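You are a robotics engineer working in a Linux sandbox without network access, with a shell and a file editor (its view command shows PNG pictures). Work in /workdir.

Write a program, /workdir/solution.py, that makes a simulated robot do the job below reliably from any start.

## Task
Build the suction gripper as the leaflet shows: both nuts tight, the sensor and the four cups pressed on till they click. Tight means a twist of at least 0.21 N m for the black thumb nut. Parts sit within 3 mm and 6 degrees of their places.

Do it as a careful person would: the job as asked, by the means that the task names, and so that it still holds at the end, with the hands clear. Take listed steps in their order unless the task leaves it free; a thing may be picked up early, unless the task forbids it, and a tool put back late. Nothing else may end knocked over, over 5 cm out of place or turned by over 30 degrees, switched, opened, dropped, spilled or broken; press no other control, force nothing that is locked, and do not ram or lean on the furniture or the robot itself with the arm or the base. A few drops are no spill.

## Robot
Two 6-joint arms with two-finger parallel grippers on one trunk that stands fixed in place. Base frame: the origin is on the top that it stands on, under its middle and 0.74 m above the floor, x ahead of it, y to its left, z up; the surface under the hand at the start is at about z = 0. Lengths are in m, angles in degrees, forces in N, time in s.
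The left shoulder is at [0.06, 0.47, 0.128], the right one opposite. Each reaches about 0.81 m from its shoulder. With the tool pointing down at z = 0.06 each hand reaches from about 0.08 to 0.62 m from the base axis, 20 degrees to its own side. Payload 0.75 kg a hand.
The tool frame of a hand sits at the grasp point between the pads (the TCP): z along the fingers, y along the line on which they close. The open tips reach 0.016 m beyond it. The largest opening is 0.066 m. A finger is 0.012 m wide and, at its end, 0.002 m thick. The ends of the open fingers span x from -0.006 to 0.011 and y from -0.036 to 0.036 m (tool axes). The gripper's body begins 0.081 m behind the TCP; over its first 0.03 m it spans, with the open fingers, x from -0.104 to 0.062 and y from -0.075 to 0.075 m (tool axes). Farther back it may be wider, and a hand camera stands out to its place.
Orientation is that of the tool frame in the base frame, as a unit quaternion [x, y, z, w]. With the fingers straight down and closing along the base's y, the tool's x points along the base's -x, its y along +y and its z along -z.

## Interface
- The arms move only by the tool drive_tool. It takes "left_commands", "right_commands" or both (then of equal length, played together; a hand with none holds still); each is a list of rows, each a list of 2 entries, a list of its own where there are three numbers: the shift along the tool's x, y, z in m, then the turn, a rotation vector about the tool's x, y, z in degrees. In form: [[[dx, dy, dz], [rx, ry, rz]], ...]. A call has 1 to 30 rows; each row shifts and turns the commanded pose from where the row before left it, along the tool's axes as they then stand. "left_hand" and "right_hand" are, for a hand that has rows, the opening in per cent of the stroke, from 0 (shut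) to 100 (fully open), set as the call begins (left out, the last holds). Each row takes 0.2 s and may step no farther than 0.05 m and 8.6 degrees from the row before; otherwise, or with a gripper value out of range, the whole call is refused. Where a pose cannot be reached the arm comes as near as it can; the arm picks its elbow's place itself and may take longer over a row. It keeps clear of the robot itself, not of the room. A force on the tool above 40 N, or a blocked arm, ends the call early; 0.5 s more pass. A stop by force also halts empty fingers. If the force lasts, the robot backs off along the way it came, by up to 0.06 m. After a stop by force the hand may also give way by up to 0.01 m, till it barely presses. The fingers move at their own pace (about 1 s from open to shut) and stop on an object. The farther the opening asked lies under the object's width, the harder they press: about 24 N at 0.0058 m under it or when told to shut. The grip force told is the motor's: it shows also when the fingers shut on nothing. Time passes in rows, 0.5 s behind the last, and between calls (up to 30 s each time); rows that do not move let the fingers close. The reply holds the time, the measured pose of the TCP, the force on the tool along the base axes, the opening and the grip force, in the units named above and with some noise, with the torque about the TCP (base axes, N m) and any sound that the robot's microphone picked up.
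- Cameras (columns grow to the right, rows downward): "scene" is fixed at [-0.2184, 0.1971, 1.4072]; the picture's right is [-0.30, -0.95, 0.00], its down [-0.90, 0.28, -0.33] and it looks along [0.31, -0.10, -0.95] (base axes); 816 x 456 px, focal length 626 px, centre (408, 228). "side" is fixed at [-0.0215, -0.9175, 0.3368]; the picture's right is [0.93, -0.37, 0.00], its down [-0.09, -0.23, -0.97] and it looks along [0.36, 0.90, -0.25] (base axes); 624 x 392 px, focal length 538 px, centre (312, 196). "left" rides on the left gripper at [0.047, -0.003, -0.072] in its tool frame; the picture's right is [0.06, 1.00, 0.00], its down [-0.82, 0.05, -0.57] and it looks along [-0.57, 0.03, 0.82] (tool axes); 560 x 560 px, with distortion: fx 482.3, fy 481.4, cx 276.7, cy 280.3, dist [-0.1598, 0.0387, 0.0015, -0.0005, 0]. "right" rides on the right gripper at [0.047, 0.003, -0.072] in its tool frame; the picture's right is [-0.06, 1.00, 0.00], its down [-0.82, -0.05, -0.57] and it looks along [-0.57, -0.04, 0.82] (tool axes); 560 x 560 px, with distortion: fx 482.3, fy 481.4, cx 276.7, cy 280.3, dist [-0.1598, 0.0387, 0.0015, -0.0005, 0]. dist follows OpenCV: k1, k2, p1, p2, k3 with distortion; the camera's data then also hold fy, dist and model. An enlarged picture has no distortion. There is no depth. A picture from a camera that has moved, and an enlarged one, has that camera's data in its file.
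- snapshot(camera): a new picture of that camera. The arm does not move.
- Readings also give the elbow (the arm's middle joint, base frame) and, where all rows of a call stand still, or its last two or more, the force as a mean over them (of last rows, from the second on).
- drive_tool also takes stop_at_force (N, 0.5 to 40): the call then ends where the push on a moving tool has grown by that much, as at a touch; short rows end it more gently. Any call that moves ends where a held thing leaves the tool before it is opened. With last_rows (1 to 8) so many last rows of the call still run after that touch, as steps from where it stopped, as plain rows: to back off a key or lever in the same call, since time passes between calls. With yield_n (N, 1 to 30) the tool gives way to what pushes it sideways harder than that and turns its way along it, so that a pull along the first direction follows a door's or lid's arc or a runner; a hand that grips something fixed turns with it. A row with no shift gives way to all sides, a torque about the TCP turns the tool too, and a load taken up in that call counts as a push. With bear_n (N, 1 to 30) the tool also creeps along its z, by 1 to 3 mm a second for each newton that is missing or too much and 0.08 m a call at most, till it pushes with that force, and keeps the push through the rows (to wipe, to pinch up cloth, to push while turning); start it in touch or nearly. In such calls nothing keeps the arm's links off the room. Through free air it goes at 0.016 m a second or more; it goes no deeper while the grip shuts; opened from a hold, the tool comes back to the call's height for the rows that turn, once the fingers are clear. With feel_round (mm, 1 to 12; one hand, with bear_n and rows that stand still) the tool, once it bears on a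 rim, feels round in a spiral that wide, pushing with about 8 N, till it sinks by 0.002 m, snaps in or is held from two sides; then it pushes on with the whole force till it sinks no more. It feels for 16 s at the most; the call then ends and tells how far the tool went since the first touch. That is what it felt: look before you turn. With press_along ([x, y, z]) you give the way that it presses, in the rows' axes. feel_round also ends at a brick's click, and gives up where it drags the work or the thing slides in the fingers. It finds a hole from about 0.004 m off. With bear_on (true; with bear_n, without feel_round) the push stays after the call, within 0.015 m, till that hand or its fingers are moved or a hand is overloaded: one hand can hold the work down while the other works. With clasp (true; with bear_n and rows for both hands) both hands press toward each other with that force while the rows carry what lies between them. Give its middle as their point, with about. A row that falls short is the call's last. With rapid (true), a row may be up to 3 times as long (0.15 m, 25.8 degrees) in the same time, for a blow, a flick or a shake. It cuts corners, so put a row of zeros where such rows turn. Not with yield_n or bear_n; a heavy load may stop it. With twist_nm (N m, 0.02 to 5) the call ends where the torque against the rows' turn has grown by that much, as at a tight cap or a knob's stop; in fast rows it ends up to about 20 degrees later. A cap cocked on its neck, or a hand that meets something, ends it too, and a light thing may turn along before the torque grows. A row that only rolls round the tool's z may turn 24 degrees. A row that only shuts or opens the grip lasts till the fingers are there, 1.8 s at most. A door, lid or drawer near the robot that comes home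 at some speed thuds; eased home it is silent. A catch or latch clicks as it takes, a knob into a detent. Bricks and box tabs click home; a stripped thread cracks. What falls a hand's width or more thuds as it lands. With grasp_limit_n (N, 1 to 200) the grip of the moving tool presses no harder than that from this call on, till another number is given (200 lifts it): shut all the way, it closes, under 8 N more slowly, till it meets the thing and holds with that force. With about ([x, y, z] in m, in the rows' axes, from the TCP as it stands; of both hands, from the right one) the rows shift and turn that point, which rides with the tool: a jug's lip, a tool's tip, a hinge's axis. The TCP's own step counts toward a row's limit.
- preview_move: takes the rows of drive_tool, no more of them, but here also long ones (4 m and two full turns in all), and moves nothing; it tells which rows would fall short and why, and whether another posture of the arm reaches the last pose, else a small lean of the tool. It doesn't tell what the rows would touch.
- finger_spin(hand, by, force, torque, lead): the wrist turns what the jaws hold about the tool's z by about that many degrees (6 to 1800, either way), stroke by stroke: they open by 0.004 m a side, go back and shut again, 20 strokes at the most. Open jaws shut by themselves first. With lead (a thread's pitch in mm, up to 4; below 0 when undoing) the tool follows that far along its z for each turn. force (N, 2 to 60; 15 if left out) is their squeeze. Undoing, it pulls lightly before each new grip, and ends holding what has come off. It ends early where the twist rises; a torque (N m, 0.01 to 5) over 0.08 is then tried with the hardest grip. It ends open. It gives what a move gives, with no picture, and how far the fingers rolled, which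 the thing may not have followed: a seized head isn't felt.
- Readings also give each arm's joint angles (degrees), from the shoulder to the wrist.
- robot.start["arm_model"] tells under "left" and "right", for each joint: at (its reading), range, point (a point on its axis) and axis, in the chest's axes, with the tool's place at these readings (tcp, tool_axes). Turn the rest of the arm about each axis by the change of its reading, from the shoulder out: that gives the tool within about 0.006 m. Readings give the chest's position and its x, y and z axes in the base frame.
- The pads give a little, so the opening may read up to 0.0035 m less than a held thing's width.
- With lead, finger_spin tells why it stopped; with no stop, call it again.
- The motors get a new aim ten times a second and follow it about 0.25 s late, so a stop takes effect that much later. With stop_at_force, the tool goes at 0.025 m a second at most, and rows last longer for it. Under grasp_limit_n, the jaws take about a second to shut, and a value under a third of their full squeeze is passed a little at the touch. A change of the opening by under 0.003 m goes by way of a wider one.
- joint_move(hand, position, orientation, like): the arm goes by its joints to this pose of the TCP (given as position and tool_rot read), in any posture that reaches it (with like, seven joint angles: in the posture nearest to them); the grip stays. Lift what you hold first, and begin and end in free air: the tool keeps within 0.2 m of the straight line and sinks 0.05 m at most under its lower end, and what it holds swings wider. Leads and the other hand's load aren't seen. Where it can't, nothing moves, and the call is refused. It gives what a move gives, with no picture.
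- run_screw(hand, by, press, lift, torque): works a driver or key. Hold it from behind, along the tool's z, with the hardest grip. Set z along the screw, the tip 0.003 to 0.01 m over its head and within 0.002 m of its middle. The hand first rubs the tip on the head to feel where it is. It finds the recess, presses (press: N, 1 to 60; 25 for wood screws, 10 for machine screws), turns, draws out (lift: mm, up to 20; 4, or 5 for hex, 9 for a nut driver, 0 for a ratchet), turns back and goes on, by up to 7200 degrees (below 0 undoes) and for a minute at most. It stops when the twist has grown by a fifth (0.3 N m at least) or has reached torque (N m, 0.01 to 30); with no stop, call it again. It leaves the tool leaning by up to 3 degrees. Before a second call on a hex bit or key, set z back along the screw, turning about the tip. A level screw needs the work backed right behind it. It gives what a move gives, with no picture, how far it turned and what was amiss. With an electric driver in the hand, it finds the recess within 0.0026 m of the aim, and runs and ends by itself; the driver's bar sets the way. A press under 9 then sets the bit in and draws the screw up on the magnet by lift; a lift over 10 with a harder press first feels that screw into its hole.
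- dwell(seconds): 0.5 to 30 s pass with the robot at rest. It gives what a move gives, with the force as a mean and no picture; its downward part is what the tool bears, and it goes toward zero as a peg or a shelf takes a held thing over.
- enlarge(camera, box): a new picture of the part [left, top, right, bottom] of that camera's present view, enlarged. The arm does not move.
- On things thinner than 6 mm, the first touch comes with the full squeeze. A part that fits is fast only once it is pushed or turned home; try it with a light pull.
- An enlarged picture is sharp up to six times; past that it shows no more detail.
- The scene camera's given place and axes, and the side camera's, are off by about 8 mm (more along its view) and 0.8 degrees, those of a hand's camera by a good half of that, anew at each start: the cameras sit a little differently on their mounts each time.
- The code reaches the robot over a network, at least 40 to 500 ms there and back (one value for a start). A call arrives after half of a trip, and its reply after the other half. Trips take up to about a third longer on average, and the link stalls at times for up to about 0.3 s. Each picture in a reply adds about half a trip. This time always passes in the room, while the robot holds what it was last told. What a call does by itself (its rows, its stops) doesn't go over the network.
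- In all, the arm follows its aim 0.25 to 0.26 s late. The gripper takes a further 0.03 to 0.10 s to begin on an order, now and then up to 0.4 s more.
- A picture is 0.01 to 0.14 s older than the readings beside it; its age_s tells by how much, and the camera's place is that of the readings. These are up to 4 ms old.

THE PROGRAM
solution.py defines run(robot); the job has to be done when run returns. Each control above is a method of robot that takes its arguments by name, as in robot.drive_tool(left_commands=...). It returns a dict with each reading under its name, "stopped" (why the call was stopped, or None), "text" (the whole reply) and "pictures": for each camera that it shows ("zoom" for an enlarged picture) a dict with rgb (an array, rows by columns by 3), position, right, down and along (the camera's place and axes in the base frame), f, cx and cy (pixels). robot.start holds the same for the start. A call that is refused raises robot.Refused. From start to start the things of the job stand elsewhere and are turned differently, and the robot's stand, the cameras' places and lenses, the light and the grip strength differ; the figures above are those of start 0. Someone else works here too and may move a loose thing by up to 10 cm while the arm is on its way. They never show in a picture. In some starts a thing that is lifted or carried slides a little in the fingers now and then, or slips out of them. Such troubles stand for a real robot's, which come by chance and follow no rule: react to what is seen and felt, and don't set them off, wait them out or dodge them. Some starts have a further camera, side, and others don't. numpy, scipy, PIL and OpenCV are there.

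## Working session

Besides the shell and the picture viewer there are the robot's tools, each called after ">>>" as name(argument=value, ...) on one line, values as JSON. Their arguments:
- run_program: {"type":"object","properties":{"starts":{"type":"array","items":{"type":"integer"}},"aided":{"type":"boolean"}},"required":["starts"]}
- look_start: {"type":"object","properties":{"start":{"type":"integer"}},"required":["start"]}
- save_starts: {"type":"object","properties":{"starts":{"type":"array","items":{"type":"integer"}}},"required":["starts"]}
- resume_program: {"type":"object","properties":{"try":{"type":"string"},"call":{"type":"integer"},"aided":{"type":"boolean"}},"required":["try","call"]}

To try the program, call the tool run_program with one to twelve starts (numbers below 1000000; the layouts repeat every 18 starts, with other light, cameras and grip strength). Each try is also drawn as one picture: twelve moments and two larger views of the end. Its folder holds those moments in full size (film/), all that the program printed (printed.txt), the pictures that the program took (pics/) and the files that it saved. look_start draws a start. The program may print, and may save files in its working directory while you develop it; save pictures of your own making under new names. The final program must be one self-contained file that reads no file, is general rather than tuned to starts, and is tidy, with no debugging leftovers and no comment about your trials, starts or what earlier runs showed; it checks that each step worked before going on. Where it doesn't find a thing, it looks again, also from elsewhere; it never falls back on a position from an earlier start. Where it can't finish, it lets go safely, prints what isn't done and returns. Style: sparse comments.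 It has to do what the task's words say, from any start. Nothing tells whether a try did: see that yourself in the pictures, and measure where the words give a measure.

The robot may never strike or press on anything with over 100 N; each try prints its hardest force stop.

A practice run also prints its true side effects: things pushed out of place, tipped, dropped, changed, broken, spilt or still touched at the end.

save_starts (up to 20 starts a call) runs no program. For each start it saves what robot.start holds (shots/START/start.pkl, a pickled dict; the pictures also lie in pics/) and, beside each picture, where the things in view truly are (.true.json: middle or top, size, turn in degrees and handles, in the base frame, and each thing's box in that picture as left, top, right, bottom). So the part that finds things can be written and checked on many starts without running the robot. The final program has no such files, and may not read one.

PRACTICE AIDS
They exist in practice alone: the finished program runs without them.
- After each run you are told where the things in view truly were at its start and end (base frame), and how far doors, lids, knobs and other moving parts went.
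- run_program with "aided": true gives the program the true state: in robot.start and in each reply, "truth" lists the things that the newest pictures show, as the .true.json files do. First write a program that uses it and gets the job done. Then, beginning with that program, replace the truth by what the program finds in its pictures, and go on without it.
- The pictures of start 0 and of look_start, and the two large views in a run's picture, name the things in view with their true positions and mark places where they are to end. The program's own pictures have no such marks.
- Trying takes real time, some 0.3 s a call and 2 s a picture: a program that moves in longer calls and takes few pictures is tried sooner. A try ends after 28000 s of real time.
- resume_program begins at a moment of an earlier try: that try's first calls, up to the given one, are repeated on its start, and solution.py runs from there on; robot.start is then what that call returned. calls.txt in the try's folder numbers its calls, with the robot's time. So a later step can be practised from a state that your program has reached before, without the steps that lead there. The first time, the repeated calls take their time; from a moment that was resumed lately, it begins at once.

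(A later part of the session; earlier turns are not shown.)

View /workdir/pics/a.png

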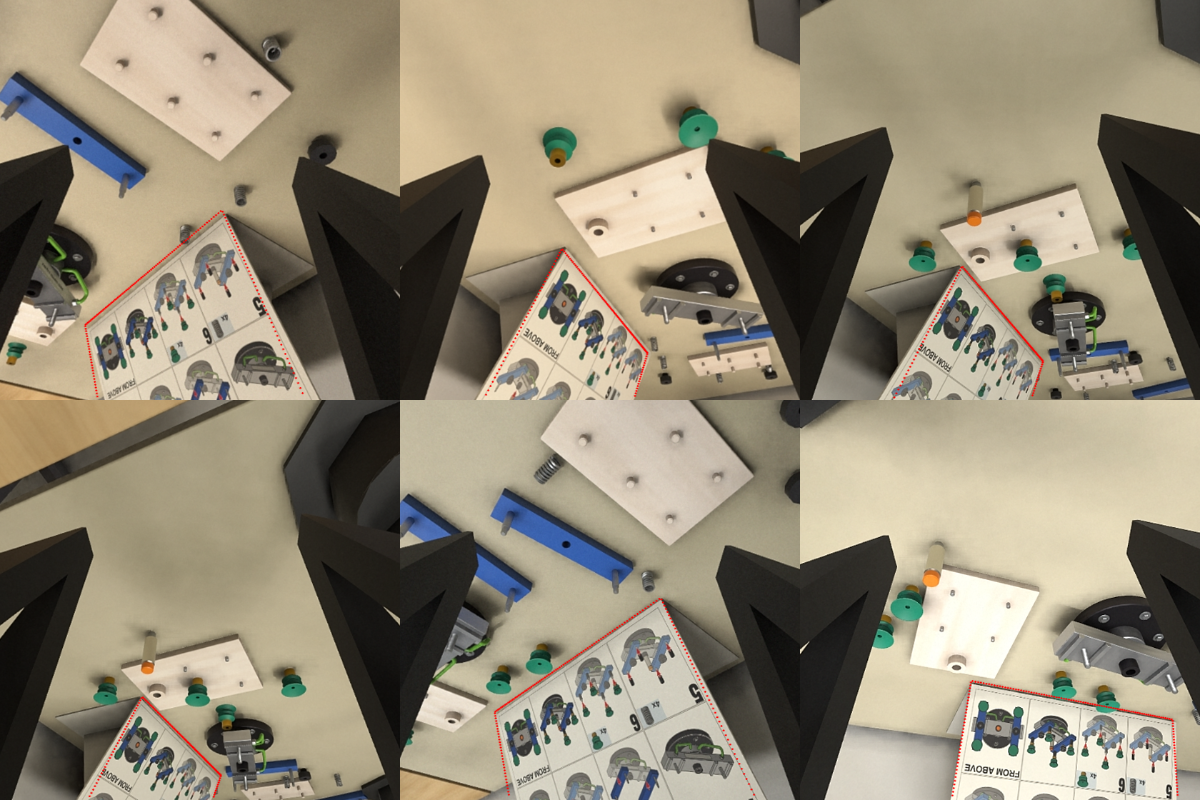

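View /workdir/pics/b.png

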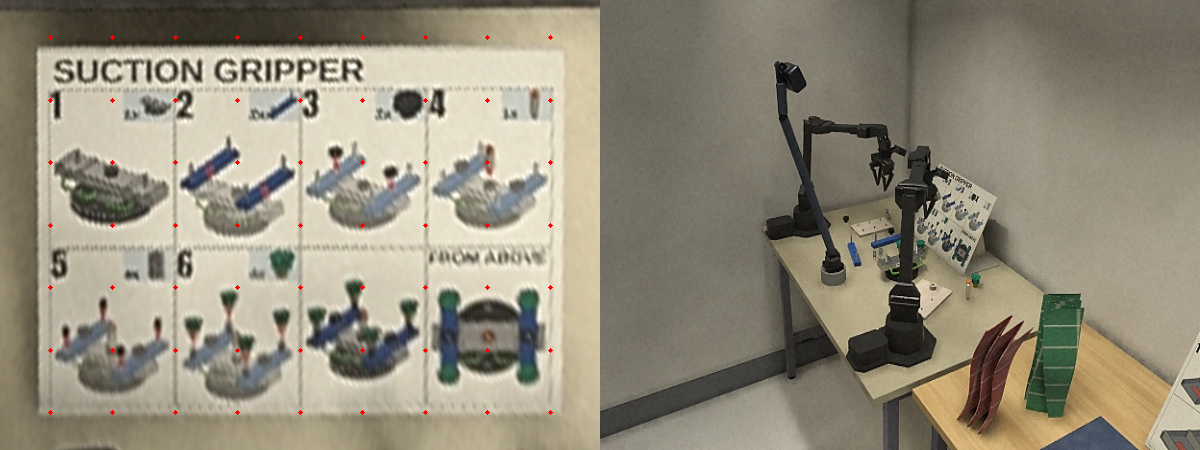

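```bash
cd /workdir/dev; ls -la; cat build.sh; cat p0_head.py p1_geom.py p2_models.py
```

```text
total 176
drwxr-xr-x 3 agent agent  4096 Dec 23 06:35 .
drwxr-xr-x 7 agent agent  4096 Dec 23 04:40 ..
-rw-r--r-- 1 agent agent  1824 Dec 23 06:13 b1.py
-rwxr-xr-x 1 agent agent   199 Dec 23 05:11 build.sh
-rw-r--r-- 1 agent agent  1747 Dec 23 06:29 d_collect.py
-rw-r--r-- 1 agent agent   748 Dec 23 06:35 data.py
-rw-r--r-- 1 agent agent   779 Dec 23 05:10 lib.py
-rw-r--r-- 1 agent agent   475 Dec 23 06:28 offline.py
drwxr-xr-x 2 agent agent  4096 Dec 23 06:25 old
-rw-r--r-- 1 agent agent   494 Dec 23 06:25 p0_head.py
-rw-r--r-- 1 agent agent  7953 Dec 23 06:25 p1_geom.py
-rw-r--r-- 1 agent agent  6499 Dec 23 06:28 p2_models.py
-rw-r--r-- 1 agent agent 11537 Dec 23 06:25 p3_vision.py
-rw-r--r-- 1 agent agent  1986 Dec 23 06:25 p4_kin.py
-rw-r--r-- 1 agent agent 16046 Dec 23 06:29 p5_arm.py
-rw-r--r-- 1 agent agent  8703 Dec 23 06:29 p6_plan.py
-rw-r--r-- 1 agent agent  5098 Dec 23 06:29 p8_cell.py
-rw-r--r-- 1 agent agent   576 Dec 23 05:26 sh.py
-rw-r--r-- 1 agent agent   978 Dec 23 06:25 t_scan.py
-rw-r--r-- 1 agent agent 46242 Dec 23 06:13 truth18.pkl
-rw-r--r-- 1 agent agent  1833 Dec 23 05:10 util.py
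-rw-r--r-- 1 agent agent  5955 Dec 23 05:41 x_base.py
#!/bin/bash
# usage: build.sh [extra files...]  -> /workdir/solution.py
cd /workdir/dev; cat p[0-9]_*.py "$@" > ../solution.py; python3 -c "import ast;ast.parse(open('/workdir/solution.py').read())"
"""Builds the suction gripper of the leaflet: cross arms, thumb nuts, sensor, springs, cups.

Parts are found in the scene camera, measured in the hand cameras by fitting edge models, and moved
with a friction- and sag-compensated joint model that the same pictures keep calibrated.
"""
import collections
import itertools

import cv2
import numpy as np
from scipy import ndimage, optimize, spatial
from scipy.spatial.transform import Rotation

MM = 0.001
DEG = np.pi / 180
X, Y, Z = np.eye(3)


# ---------------------------------------------------------------- geometry

def unit(v):
    return v / np.maximum(np.linalg.norm(v, axis=-1, keepdims=True), 1e-12)


def turn(vector):
    return cv2.Rodrigues(np.asarray(vector, float))[0]


def turn_vector(R):
    return Rotation.from_matrix(R).as_rotvec()


def about_y(a):
    c, s = np.cos(a), np.sin(a)
    return np.array([[c, 0, s], [0, 1, 0], [-s, 0, c]])


def about_z(a):
    c, s = np.cos(a), np.sin(a)
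    return np.array([[c, -s, 0], [s, c, 0], [0, 0, 1]])


def tool_frame(azimuth, tilt=0.0):
    """Fingers down, the camera's side away from the azimuth; a tilt swings the fingers toward it."""
    return about_z(azimuth) @ about_y(np.pi - tilt)


def pose(R=None, p=(0, 0, 0)):
    T = np.eye(4)
    if R is not None:
        T[:3, :3] = R
    T[:3, 3] = p
    return T


def shift(x=0.0, y=0.0, z=0.0):
    return pose(p=(x, y, z))


def inverse(T):
    return pose(T[:3, :3].T, -T[:3, :3].T @ T[:3, 3])


def apply(T, points):
    return np.asarray(points) @ T[:3, :3].T + T[:3, 3]


def nudge(T, x, about=None):
    """T shifted by x[:3] and turned by x[3:] about a point, all in the outer frame."""
    about = T[:3, 3] if about is None else about
    R = turn(x[3:6])
    return pose(R, about - R @ about + x[:3]) @ T


def difference(A, B):
    """The nudge that takes B to A."""
    return np.r_[A[:3, 3] - B[:3, 3], turn_vector(A[:3, :3] @ B[:3, :3].T)]


def heading(angle):
    return np.array([np.cos(angle), np.sin(angle), 0.0])


def bearing(v):
    return np.arctan2(v[1], v[0])


def wrap(angle, period=2 * np.pi):
    return (angle + period / 2) % period - period / 2


def lean(T):
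    return np.arccos(np.clip(T[2, 2], -1, 1))


class Solids:
    """Convex solids, each the intersection of half-spaces n.p <= d."""

    def __init__(self, planes=()):
        self.planes = list(planes)

    def moved(self, T):
        return Solids(plane @ inverse(T) for plane in self.planes)

    def __add__(self, other):
        return Solids(self.planes + other.planes)

    def table(self):
        sizes = [len(p) for p in self.planes]
        return np.vstack(self.planes), np.cumsum([0] + sizes[:-1])

    def distance(self, points):
        """A lower bound of each point's distance; below zero inside."""
        if not self.planes:
            return np.full(len(points), np.inf)
        planes, starts = self.table()
        return np.maximum.reduceat(planes[:, :3] @ points.T + planes[:, 3:], starts).min(0)

    def hide(self, eye, points, slack=0.25 * MM):
        if not self.planes or not len(points):
            return np.zeros(len(points), bool)
        planes, starts = self.table()
        height = (planes[:, :3] @ eye + planes[:, 3] + slack)[:, None].astype(np.float32)
        rate = planes[:, :3].astype(np.float32) @ (points - eye).T.astype(np.float32)
        rate[rate == 0] = 1e-12
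        t = -height / rate
        enter = np.maximum.reduceat(np.where(rate < 0, t, 0), starts)
        leave = np.minimum.reduceat(np.where(rate > 0, t, 1), starts)
        return (np.maximum(enter, 0) < np.minimum(leave, 1)).any(0)


def circle(count):
    return np.array([heading(a) for a in np.arange(count) * 2 * np.pi / count])


def steps(a, b, length):
    return np.linspace(a, b, int(np.ceil(np.linalg.norm(b - a) / length)) + 1)


def box_skin(lo, hi, grain):
    grid = np.array(list(itertools.product(*(steps(a, b, grain) for a, b in zip(lo, hi)))))
    return grid[(grid[:, :2] == lo[:2]).any(1) | (grid == hi).any(1)]


def box_planes(lo, hi):
    return np.vstack([np.c_[np.eye(3), -np.array(hi)], np.c_[-np.eye(3), np.array(lo)]])


def hull_planes(points):
    """The faces of the points' hull, and planes that touch its edges and corners."""
    normals = unit(np.array([n for n in itertools.product((-1, 0, 1), repeat=3) if any(n)]))
    normals = np.unique(np.vstack([normals, spatial.ConvexHull(points).equations[:, :3]]).round(7), axis=0)
    return np.c_[normals, -(normals @ points.T).max(1)]


def corners(lo, hi):
    return np.array(list(itertools.product(*zip(lo, hi))), float)


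def cone_planes(x, y, r0, z0, r1, z1, sides=16):
    a = np.arange(sides) * 2 * np.pi / sides
    slope = (r1 - r0) / (z1 - z0)
    n = np.c_[np.cos(a), np.sin(a), np.full(sides, -slope)]
    d = (r0 - slope * z0) - max(r0, r1) * (1 - np.cos(np.pi / sides)) + n[:, 0] * x + n[:, 1] * y
    walls = np.c_[n, -d] / np.hypot(1, slope)
    return np.vstack([walls, [0, 0, 1, -z1], [0, 0, -1, z0]])


class Model:
    """The edges, solids and skin points of a rigid thing; its measures are given in mm."""

    def __init__(self, spacing=2.0, grain=4.0):
        self.spacing, self.grain = spacing, grain
        self.points = self.tangents = self.skin = np.zeros((0, 3))
        self.flanks = []
        self.solids = Solids()

    def add(self, points, tangents):
        self.points = np.vstack([self.points, points * MM])
        self.tangents = np.vstack([self.tangents, np.broadcast_to(tangents, points.shape)])

    def cover(self, points):
        self.skin = np.vstack([self.skin, points * MM])

    def line(self, a, b):
        a, b = np.array(a, float), np.array(b, float)
        n = max(1, round(np.linalg.norm(b - a) / self.spacing))
        self.add(a + np.outer((np.arange(n) + 0.5) / n, b - a), unit(b - a))

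    def ring(self, r, z, x=0, y=0):
        out = circle(max(10, round(2 * np.pi * r / self.spacing)))
        self.add(r * out + (x, y, z), np.cross(Z, out))

    def box(self, lo, hi, edges=True):
        self.solids.planes.append(box_planes(np.array(lo) * MM, np.array(hi) * MM))
        self.cover(box_skin(lo, hi, self.grain))
        for a, b in itertools.combinations(corners(lo, hi), 2):
            if edges and np.sum(a != b) == 1:
                self.line(a, b)

    def lathe(self, profile, x=0, y=0, rings=None, sides=16):
        """A turned solid through the (radius, height) points of the profile."""
        for (r0, z0), (r1, z1) in zip(profile, profile[1:]):
            if z1 > z0:
                flank = np.array([x, y, r0, z0, r1, z1]) * MM
                self.flanks.append(flank)
                self.solids.planes.append(cone_planes(*flank, sides))
        for a, b in zip(profile, profile[1:] + [(0, profile[-1][1])]):
            for r, z in steps(np.array(a), np.array(b), self.grain)[:-1]:
                self.cover(r * circle(4 * int(np.pi * r / self.grain / 2 + 1)) + (x, y, z))
        for i in range(len(profile)) if rings is None else rings:
            self.ring(*profile[i], x, y)

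    def join(self, other, T, edges=True):
        """Takes in another model that stands upright at T."""
        self.solids += other.solids.moved(T)
        self.skin = np.vstack([self.skin, apply(T, other.skin)])
        if edges:
            self.points = np.vstack([self.points, apply(T, other.points)])
            self.tangents = np.vstack([self.tangents, other.tangents @ T[:3, :3].T])
            for flank in other.flanks:
                x, y, z = apply(T, (*flank[:2], 0))
                self.flanks.append(np.r_[x, y, flank[2:] + (0, z, 0, z)])
        return self

    def outline(self, eye):
        """Edge points and their tangents as seen from eye, hidden ones included."""
        points, tangents = [self.points], [self.tangents]
        for x, y, r0, z0, r1, z1 in self.flanks:
            away = eye[:2] - (x, y)
            cosine = (r0 + (r1 - r0) * (eye[2] - z0) / (z1 - z0)) / max(np.hypot(*away), 1e-9)
            if abs(cosine) < 1:
                n = max(1, round((z1 - z0) / MM / self.spacing))
                for side in (-1, 1):
                    out = heading(bearing(away) + side * np.arccos(cosine))
                    a, b = r0 * out + (x, y, z0), r1 * out + (x, y, z1)
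                    points.append(a + np.outer((np.arange(n) + 0.5) / n, b - a))
                    tangents.append(np.tile(unit(b - a), (n, 1)))
        return np.vstack(points), np.vstack(tangents)


# ---------------------------------------------------------------- the things

def body_model():
    m = Model(2.5, 6)
    m.lathe([(70, 0), (70, 16.5)], sides=40)
    m.lathe([(30, 16.5), (30, 39)], rings=[0])
    m.box((-99.8, -24.7, 39), (99.8, 24.7, 59))
    m.cover(box_skin((-65, -48, 17), (65, 48, 45), 8))
    m.lathe([(12, 59), (12, 73)])
    m.ring(6.4, 73)
    for k in range(6):
        m.ring(7.1, 18.2, *54 * heading((30 + 60 * k) * DEG)[:2])
    for side in (-1, 1):
        m.lathe([(3.8, 59), (3.8, 87)], 70 * side, rings=[], sides=8)
        m.ring(3.1, 87, 70 * side)
        for foot, way in ((53.5, -1), (86.5, 1)):
            section = [(foot + way * dx, 59 + dz) for dx, dz in ((0, 0), (0, 4), (2, 6), (8, 6), (8, 0))]
            for x, z in section:
                m.line((side * x, -24.7, z), (side * x, 24.7, z))
            for (x, z) in section[1:3]:
                lo, hi = sorted((side * x, side * section[3][0]))
                m.box((lo, -24.7, 59), (hi, 24.7, z), edges=False)
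    return m


def cross_arm_model():
    m = Model(2.0, 5)
    m.box((-85, -15, 0), (85, 15, 16))
    m.ring(4.8, 16)
    for side in (-1, 1):
        m.lathe([(4, 16), (4, 44.5), (3, 44.5), (3, 53.7), (1.8, 55)], 70 * side, rings=[0, 1, 4], sides=8)
    return m


def turned_model(spacing, profile, rings, holes=()):
    m = Model(spacing)
    m.lathe(profile, rings=rings, sides=24)
    for hole in holes:
        m.ring(*hole)
    return m


def board_model(length, width, pegs):
    m = Model(3, 6)
    m.box((-length / 2, -width / 2, 0), (length / 2, width / 2, BOARD / MM))
    for x, y, radius, top in pegs:
        m.lathe([(radius, BOARD / MM), (radius, top)], x, y, rings=[1], sides=8)
    return m


def leaflet_model():
    m = Model(5, 14)
    foot, top, heel = np.array([(-96.5, 0, 0), (27, 0, 265), (96.5, 0, 0)])
    half = 210 * Y
    m.solids.planes.append(hull_planes(np.array([p + half * side for p in (foot, top, heel) for side in (-1, 1)]) * MM))
    for end in (foot, top):
        m.line(end - half, end + half)
    for side in (-1, 1):
        m.line(foot + side * half, top + side * half)
    for p in np.vstack([steps(foot, top, m.grain), steps(heel, top, 2 * m.grain)]):
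        m.cover(steps(p - half, p + half, m.grain))
    return m


def stand_model():
    """The camera's pole and the feet of both arms."""
    m = Model(10, 12)
    m.lathe([(52, 0), (52, 45), (30, 50), (30, 600)])
    for side in (-1, 1):
        m.lathe([(105, 0), (105, 22), (55, 22), (55, 170)], 60, 470 * side)
    return m


Grip = collections.namedtuple("Grip", "G point width angle cost")


def grips(width, height, angles, pad=(4.5, 0, 12.5), slides=(0,)):
    """Pinches a part at a height, the tool at these angles to its axis; G is the part's pose in the tool's frame."""
    found = []
    for angle, slide in itertools.product(angles, slides):
        R = tool_frame(0, angle * DEG)
        G = inverse(pose(R, (np.array([slide, 0, height]) - R @ pad) * MM))
        cost = 0.3 * (min(abs(angle), 180 - abs(angle)) / 45) ** 2 + abs(slide) / 20
        found.append(Grip(G, np.array(pad) * MM, width * MM, angle * DEG, cost))
    return found


class Kind:
    """A sort of part: its shape, the leans at which it rests, its grips, and how far it slides to its seat."""

    def __init__(self, name, model, leans, holds, travel, spins=24):
        self.name, self.model, self.grips = name, model, holds
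        self.leans, self.travel = np.array(leans) * DEG, travel * MM
        self.spins = [pose(about_z(a)) for a in np.arange(spins) * 2 * np.pi / spins]
        self.height = model.skin[:, 2].max()
        self.middle = self.height / 2 * Z

    def resting(self, place, slant=0.0, azimuth=0.0):
        """Its pose with the middle over a place and the lowest point level with it."""
        R = about_z(azimuth) @ about_y(slant)
        return pose(R, np.r_[(place - R @ self.middle)[:2], place[2] - (self.model.skin @ R[2]).min()])


BOARD = 12 * MM
BODY, LEAFLET, STAND = body_model(), leaflet_model(), stand_model()
BOARDS = (board_model(180, 110, [(x, y, 4, 24) for x in (-60, 0, 60) for y in (-30, 30)]),
          board_model(200, 140, [(x, y, 3, 24) for x in (-70, 0) for y in (-37.5, 37.5)] + [(70, 0, 13, 26)]))
FROM_TOP, FROM_BOTTOM = range(-60, 61, 10), [side * a for side in (-1, 1) for a in (125, 130, 140, 150, 160, 180)]
CROSS_ARM = Kind("cross arm", cross_arm_model(), [0],
                 grips(30, 10.5, (-25, -12, 0, 12), (4.2, 0, 13), (-15, 0, 15)), 27, spins=2)
NUT = Kind("thumb nut", turned_model(1.2, [(8, 0), (8, 10), (14.8, 10), (14.8, 22)], [0, 2, 3], [(4.3, 0), (4.3, 22)]),
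           [0, 56, 90, 180], grips(29.5, 12, [0], (0.5, 0, 9)) + grips(29.5, 14.5, [a for a in FROM_TOP if a])
           + grips(29.5, 13.5, FROM_BOTTOM + [-110, -90, -75, 75, 90, 110]), 11)
SENSOR = Kind("sensor", turned_model(1.5, [(6, 0), (6, 12), (9, 12), (9, 58), (9, 68)], [0, 2, 3, 4]),
              [0, 90, 180], grips(18, 47, [*FROM_TOP, -90, 90]) + grips(18, 24, FROM_BOTTOM), 12)
SPRING = Kind("spring", turned_model(1.0, [(7.3, 0), (7.3, 28)], [0, 1], [(5.2, 0), (5.2, 28)]),
              [0, 90], grips(15, 19, FROM_TOP) + grips(15, 14, (-90, -75, 75, 90)), 39)
CUP = Kind("cup", turned_model(1.4, [(9, 0), (9, 12), (16, 18), (12, 22), (16, 26), (12, 30), (20, 37)],
                               [0, 1, 2, 4, 6], [(3.35, 0)]),
           [0, 73, 180], grips(40, 36.5, [*FROM_TOP, -75, 75], (4, 0, 10)) + grips(18, 4.5, FROM_BOTTOM), 10)

FINGER_EDGES = np.array([(17.3, 21.2, -25), (9.75, 0.1, 17.2), (-0.5, -0.1, 16.55), (-19.35, 5.2, -35)])
FINGER_HULL = np.vstack([FINGER_EDGES, corners((0, 0, 16), (10, 2, 17)), corners((-25, 6, -75), (27, 26, -46))])
# The gripper's rail, camera, motor and wrist as boxes in the tool's frame.
BULK = np.array([[(-22, -75, -96), (24, 75, -74)], [(20, -12, -90), (60, 12, -72)],
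                 [(-107, -25, -136), (-30, 25, -92)], [(-36, -32, -220), (28, 32, -85)]]) * MM


def finger_points(points, opening, side):
    return (points * MM + Y * opening / 2) * (1, side, 1)


def fingers_model(opening):
    m = Model(1.5)
    for side in (-1, 1):
        points = finger_points(FINGER_EDGES, opening, side) / MM
            m.line(a, b)
        m.solids.planes.append(hull_planes(finger_points(FINGER_HULL, opening, side)))
    return m


HAND_SKIN = np.vstack([box_skin(*box, 20 * MM) for box in [*BULK, np.array([(-20, -58, -75), (20, 58, 17)]) * MM]])
```

```bash
cd /workdir/dev; cat p3_vision.py p4_kin.py
```

```text
# ---------------------------------------------------------------- pictures

def grown(mask, radius):
    return cv2.dilate(mask.astype(np.uint8), cv2.getStructuringElement(cv2.MORPH_ELLIPSE, (2 * radius + 1,) * 2)) > 0


def doubled(normals):
    nx, ny = normals.T
    return np.c_[nx * nx - ny * ny, 2 * nx * ny]


class View:
    """One picture, with the means to match model edges in it."""

    def __init__(self, picture):
        self.rgb = picture["rgb"]
        self.size = np.array(self.rgb.shape[1::-1])
        self.K = np.array([[picture["f"], 0, picture["cx"] - 0.5],
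                           [0, picture.get("fy", picture["f"]), picture["cy"] - 0.5], [0, 0, 1]])
        if "dist" in picture:
            maps = cv2.initUndistortRectifyMap(self.K, np.array(picture["dist"], float), None, self.K,
                                               self.rgb.shape[1::-1], cv2.CV_32FC1)
            self.rgb = cv2.remap(self.rgb, *maps, cv2.INTER_CUBIC, borderMode=cv2.BORDER_REPLICATE)
        u, _, v = np.linalg.svd(np.c_[picture["right"], picture["down"], picture["along"]])
        self.camera = pose(u @ v, picture["position"])
        self.lab = cv2.GaussianBlur(cv2.cvtColor(self.rgb.astype(np.float32) / 255, cv2.COLOR_RGB2Lab), (0, 0), 0.8)
        self.gx = cv2.Sobel(self.lab, cv2.CV_32F, 1, 0, scale=1 / 8)
        self.gy = cv2.Sobel(self.lab, cv2.CV_32F, 0, 1, scale=1 / 8)
        self.free = np.ones(self.rgb.shape[:2], bool)
        self.fields = {}

    def project(self, points):
        """Pixels of points given in the camera's frame."""
        return points[:, :2] / np.maximum(points[:, 2:], MM) * self.K.diagonal()[:2] + self.K[:2, 2]

    def pixels(self, points):
        return self.project(apply(inverse(self.camera), np.atleast_2d(points)))

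    def on_level(self, pixels, height):
        pixels = np.atleast_2d(pixels)
        rays = np.c_[pixels, np.ones(len(pixels))] @ (self.camera[:3, :3] @ np.linalg.inv(self.K)).T
        return self.camera[:3, 3] + rays * (height - self.camera[2, 3]) / np.minimum(rays[:, 2:], -0.05)

    def shadow(self, points):
        """The pixels that the hull of points in the camera's frame covers."""
        mask = np.zeros(self.free.shape, np.uint8)
        points = points[points[:, 2] > 0.005]
        if len(points):
            hull = cv2.convexHull(self.project(points).round().astype(np.int32))
            cv2.fillConvexPoly(mask, hull, 1)
        return mask > 0

    def ignore(self, mask, margin=3):
        self.free &= ~grown(mask, margin)
        self.fields.clear()

    def shows(self, pixels, margin=3):
        inside = ((pixels > margin) & (pixels < self.size - 1 - margin)).all(1)
        u, v = np.where(inside[:, None], pixels, 0).round().astype(int).T
        return inside & self.free[v, u]

    def visible(self, model, T, blockers=None):
        """Points and tangents of the model's edges that show when it is at T in the camera's frame."""
        eye = inverse(T)[:3, 3]
        points, tangents = model.outline(eye)
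        seen = apply(T, points)
        keep = self.shows(self.project(seen)) & (seen[:, 2] > 0.01)
        keep[keep] = ~model.solids.hide(eye, points[keep])
        if blockers:
            keep[keep] = ~blockers.hide(np.zeros(3), seen[keep])
        return points[keep], tangents[keep]

    def normals(self, T, points, tangents):
        pixels = self.project(apply(T, points))
        along = unit(self.project(apply(T, points + 1e-4 * tangents)) - pixels)
        return pixels, along[:, ::-1] * (1, -1)

    def edges_near(self, pixels, normals, reach):
        """Offsets and strengths of the edges that cross each normal."""
        steps = np.arange(-reach - 1, reach + 1.5)
        u, v = np.moveaxis(pixels[:, None] + normals[:, None] * steps[:, None], 2, 0).astype(np.float32)
        gx, gy = (cv2.remap(g, u, v, cv2.INTER_LINEAR) for g in (self.gx, self.gy))
        nx, ny = normals.T[:, :, None, None].astype(np.float32)
        across = np.sqrt(np.square(gx * nx + gy * ny).sum(2))
        along = np.sqrt(np.square(gx * ny - gy * nx).sum(2))[:, 1:-1]
        before, here, after = across[:, :-2], across[:, 1:-1], across[:, 2:]
        peak = (here >= before) & (here > after) & (here > 0.7) & (along < 0.6 * here)
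        offsets = steps[1:-1] + 0.5 * (before - after) / np.minimum(before - 2 * here + after, -1e-6)
        return np.where(peak, offsets, 0), np.where(peak, here / (here + 2.5), 0)

    def field(self, blur):
        """The direction of the edges near each pixel, as the cosine and sine of twice its angle."""
        if blur not in self.fields:
            xx, yy, xy = (self.gx ** 2).sum(2), (self.gy ** 2).sum(2), (self.gx * self.gy).sum(2)
            field = np.dstack([xx - yy, 2 * xy]) * (self.free / (xx + yy + 6))[..., None].astype(np.float32)
            self.fields[blur] = cv2.GaussianBlur(field, (0, 0), blur)
        return self.fields[blur]

    def shift_scores(self, pixels, normals, step, reach):
        """How well the edges agree with the picture for every shift, in steps of so many pixels."""
        field = np.ascontiguousarray(self.field(0.7 * step)[::step, ::step])
        cells = (pixels / step).round().astype(int)
        lo, r = cells.min(0), int(np.ceil(reach / step))
        template = np.zeros((*(cells.max(0) - lo + 1)[::-1], 2), np.float32)
        np.add.at(template, tuple((cells - lo).T[::-1]), doubled(normals))
        move = np.float32([[1, 0, r - lo[0]], [0, 1, r - lo[1]]])
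        window = cv2.warpAffine(field, move, tuple(int(n) + 2 * r for n in template.shape[1::-1]),
                                flags=cv2.INTER_NEAREST)
        return cv2.matchTemplate(window, template, cv2.TM_CCORR) / len(pixels)


class Match:
    """A model fitted to a picture: its pose in the camera's frame and how well the edges bear it out."""

    def __init__(self, T, x, information, support, count):
        self.T, self.x, self.information, self.support, self.count = T, x, information, support, count
        self.score = support - 0.004 * (x @ x)


def slopes(view, T, modes, points):
    """Pixel motion of the points for a unit of each mode, a nudge in the camera's frame."""
    seen = apply(T, points)
    base = view.project(seen)
    return np.stack([view.project(seen + 1e-3 * (m[:3] + np.cross(m[3:], seen - T[:3, 3]))) - base
                     for m in modes.T], 2) * 1e3


def refine(view, edges, T, modes, x, widths):
    """Pulls the edge points onto the picture's edges within ever narrower widths."""
    prior = np.eye(len(x))
    for width in widths:
        now = nudge(T, modes @ x)
        pixels, normals = view.normals(now, *edges)
        J = np.einsum("nik,ni->nk", slopes(view, now, modes, edges[0]), normals)
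        offsets, strengths = view.edges_near(pixels, normals, int(2.5 * width + 1.5))
        change = np.zeros(len(x))
        for _ in range(4):
            miss = offsets - (J @ change)[:, None]
            likely = strengths * np.exp(-0.5 * (miss / width) ** 2)
            share = likely / (likely.sum(1, keepdims=True) + 0.15) / (width ** 2 + 3)
            information = J.T @ (J * share.sum(1, keepdims=True))
            change += np.linalg.solve(information + prior, J.T @ (share * miss).sum(1) - x - change)
        x = x + change
    return Match(nudge(T, modes @ x), x, information, likely.max(1).mean(), len(pixels))


def locate(view, model, T, modes, blockers=None):
    """Finds the model near the pose T; each column of modes is one standard deviation of that pose."""
    edges = view.visible(model, T, blockers)
    count = modes.shape[1]
    if len(edges[0]) < 12:
        return Match(T, np.zeros(count), np.zeros((count, count)), 0.0, 0)
    J = slopes(view, T, modes, edges[0])
    slide = J.mean(0)
    spread = slide @ slide.T + np.eye(2)
    bend = (J - slide).reshape(-1, count) / np.sqrt(len(J))
    to_modes = np.linalg.solve(slide.T @ slide + 4 * bend.T @ bend + np.eye(count), slide.T)
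    bends = np.linalg.svd(bend, compute_uv=False)
    step = 2 if bends[0] < 4 else 3
    reach = min(3 * np.sqrt(np.linalg.eigvalsh(spread)[1]) + step, 150)
    rng = np.random.default_rng(0)
    guesses = []
    for trial in range(int(min(np.prod(1 + bends / 2.5), 40))):
        x = rng.normal(size=count) * (trial > 0)
        x -= to_modes @ slide @ x
        scores = view.shift_scores(*view.normals(nudge(T, modes @ x), *edges), step, reach)
        moves = (np.indices(scores.shape)[::-1].reshape(2, -1).T - len(scores) // 2) * step
        scores = scores.ravel() - 0.004 * (moves @ np.linalg.inv(spread) * moves).sum(1)
        for _ in range(2):
            best = scores.argmax()
            guesses.append((scores[best], x + to_modes @ moves[best]))
            scores[np.abs(moves - moves[best]).max(1) < 2.5 * step] = -1
    guesses.sort(key=lambda guess: -guess[0])
    few = tuple(e[::1 + len(e) // 350] for e in edges)
    match = max((refine(view, few, T, modes, x, (3, 2, 1.3)) for _, x in guesses[:5]), key=lambda m: m.score)
    for scale in (5, 3):
        # Leave a wrong local fit along the directions that the picture pins least.
        values, vectors = np.linalg.eigh(match.information + np.eye(count))
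        kicks = [side * vectors[:, k] * min(3 * scale / np.sqrt(values[k]), 1.5)
                 for k in range(min(count, 3)) for side in (-1, 1)]
        match = max([match] + [refine(view, few, T, modes, match.x + kick, (2, 1.3)) for kick in kicks],
                    key=lambda m: m.score)
    edges = view.visible(model, match.T, blockers)
    if len(edges[0]) < 12:
        return Match(T, np.zeros(count), np.zeros((count, count)), 0.0, 0)
    return refine(view, edges, T, modes, match.x, (1.5, 1.0))


def scan(views, model, xs, ys, yaws, step):
    """Tries a model at every place and turn of a grid on the table; gives the best poses first."""
    shape = (int(np.ptp(xs) / step) + 1, int(np.ptp(ys) / step) + 1)
    middle = np.array([np.mean(xs), np.mean(ys), 0])
    layers = [np.dstack([v.field(0.5 * step * v.K[0, 0] / v.camera[2, 3]), v.free.astype(np.float32)]) for v in views]
    found = []
    for yaw in yaws:
        T = pose(about_z(yaw), middle)
        eye = apply(inverse(T), np.mean([v.camera[:3, 3] for v in views], 0)) * (1, 1, 1 if len(views) == 1 else 10)
        keep = np.flatnonzero(~model.solids.hide(eye, model.points))
        keep = keep[::1 + len(keep) * len(views) // 300]
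        points, tangents = model.points[keep] @ T[:3, :3].T, model.tangents[keep] @ T[:3, :3].T
        total = np.zeros((len(points), *shape[::-1], 2), np.float32)
        for view, layer in zip(views, layers):
            to_camera = inverse(view.camera)
            ahead = view.on_level(view.size / 2, 0) * (0.5 if len(views) == 1 else 1) + middle * 0.5 * (len(views) == 1)
            normals = doubled(view.normals(to_camera, points * Z + ahead, tangents)[1])
            for point, normal, sums in zip(points, normals, total):
                H = view.K @ np.c_[to_camera[:3, :2] * step, apply(to_camera, point + (xs[0], ys[0], 0))]
                seen = cv2.warpPerspective(layer, H, shape, flags=cv2.INTER_NEAREST | cv2.WARP_INVERSE_MAP)
                sums += cv2.transform(seen, np.array([[*normal, 0], [0, 0, 1]]))
        scores = (total[..., 0] / np.maximum(total[..., 1], 1)).mean(0)
        row, column = np.unravel_index(scores.argmax(), scores.shape)
        found.append((scores.max(), pose(about_z(yaw), (xs[0] + column * step, ys[0] + row * step, 0))))
    return sorted(found, key=lambda entry: -entry[0])


# ---------------------------------------------------------------- kinematics

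UPPER_ARM, FOREARM, HAND = 0.30585, 0.3, 0.1997
ELBOW_SET = np.arctan2(0.05955, 0.3)
JOINT_LOW = np.array([-170, -75, 24, -150, 14, -168]) * DEG
JOINT_HIGH = np.array([170, 68, 160, 150, 122, 168]) * DEG


def links(q, shoulder):
    """Poses of the upper arm, the forearm and the tool."""
    upper = about_z(q[0]) @ about_y(q[1])
    fore = upper @ about_y(q[2])
    elbow = shoulder + UPPER_ARM * upper @ (np.sin(ELBOW_SET), 0, np.cos(ELBOW_SET))
    tool = fore @ about_z(q[3]) @ about_y(q[4]) @ about_z(q[5])
    return pose(upper, shoulder), pose(fore, elbow), pose(tool, elbow + FOREARM * fore[:, 2] + HAND * tool[:, 2])


def forward(q, shoulder):
    return links(q, shoulder)[2]


def backward(T, shoulder):
    """Joint angles for a tool pose, elbow up and wrist bent down; nan where it is out of reach."""
    wrist = T[:3, 3] - HAND * T[:3, 2] - shoulder
    span = np.linalg.norm(wrist)
    cosine = (span ** 2 - UPPER_ARM ** 2 - FOREARM ** 2) / (2 * UPPER_ARM * FOREARM)
    if abs(cosine) > 1:
        return np.full(6, np.nan)
    bend = np.arccos(cosine)
    lean = np.arctan2(np.hypot(*wrist[:2]), wrist[2]) - np.arctan2(FOREARM * np.sin(bend), UPPER_ARM + FOREARM * cosine)
    R = (about_z(bearing(wrist)) @ about_y(lean + bend)).T @ T[:3, :3]
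    return np.array([bearing(wrist), lean - ELBOW_SET, bend + ELBOW_SET, bearing(R[:, 2]),
                     np.arccos(np.clip(R[2, 2], -1, 1)), np.arctan2(R[2, 1], -R[2, 0])])


def jacobian(q, shoulder):
    upper, fore, tool = links(q, shoulder)
    wrist = tool[:3, 3] - HAND * tool[:3, 2]
    axes = np.array([Z, upper[:3, 1], upper[:3, 1], fore[:3, 2], fore[:3, :3] @ about_z(q[3])[:, 1], tool[:3, 2]])
    pivots = np.array([shoulder, shoulder, fore[:3, 3], wrist, wrist, wrist])
    return np.vstack([np.cross(axes, tool[:3, 3] - pivots).T, axes.T])


def in_range(q):
    return bool(np.all((q > JOINT_LOW) & (q < JOINT_HIGH)))
```

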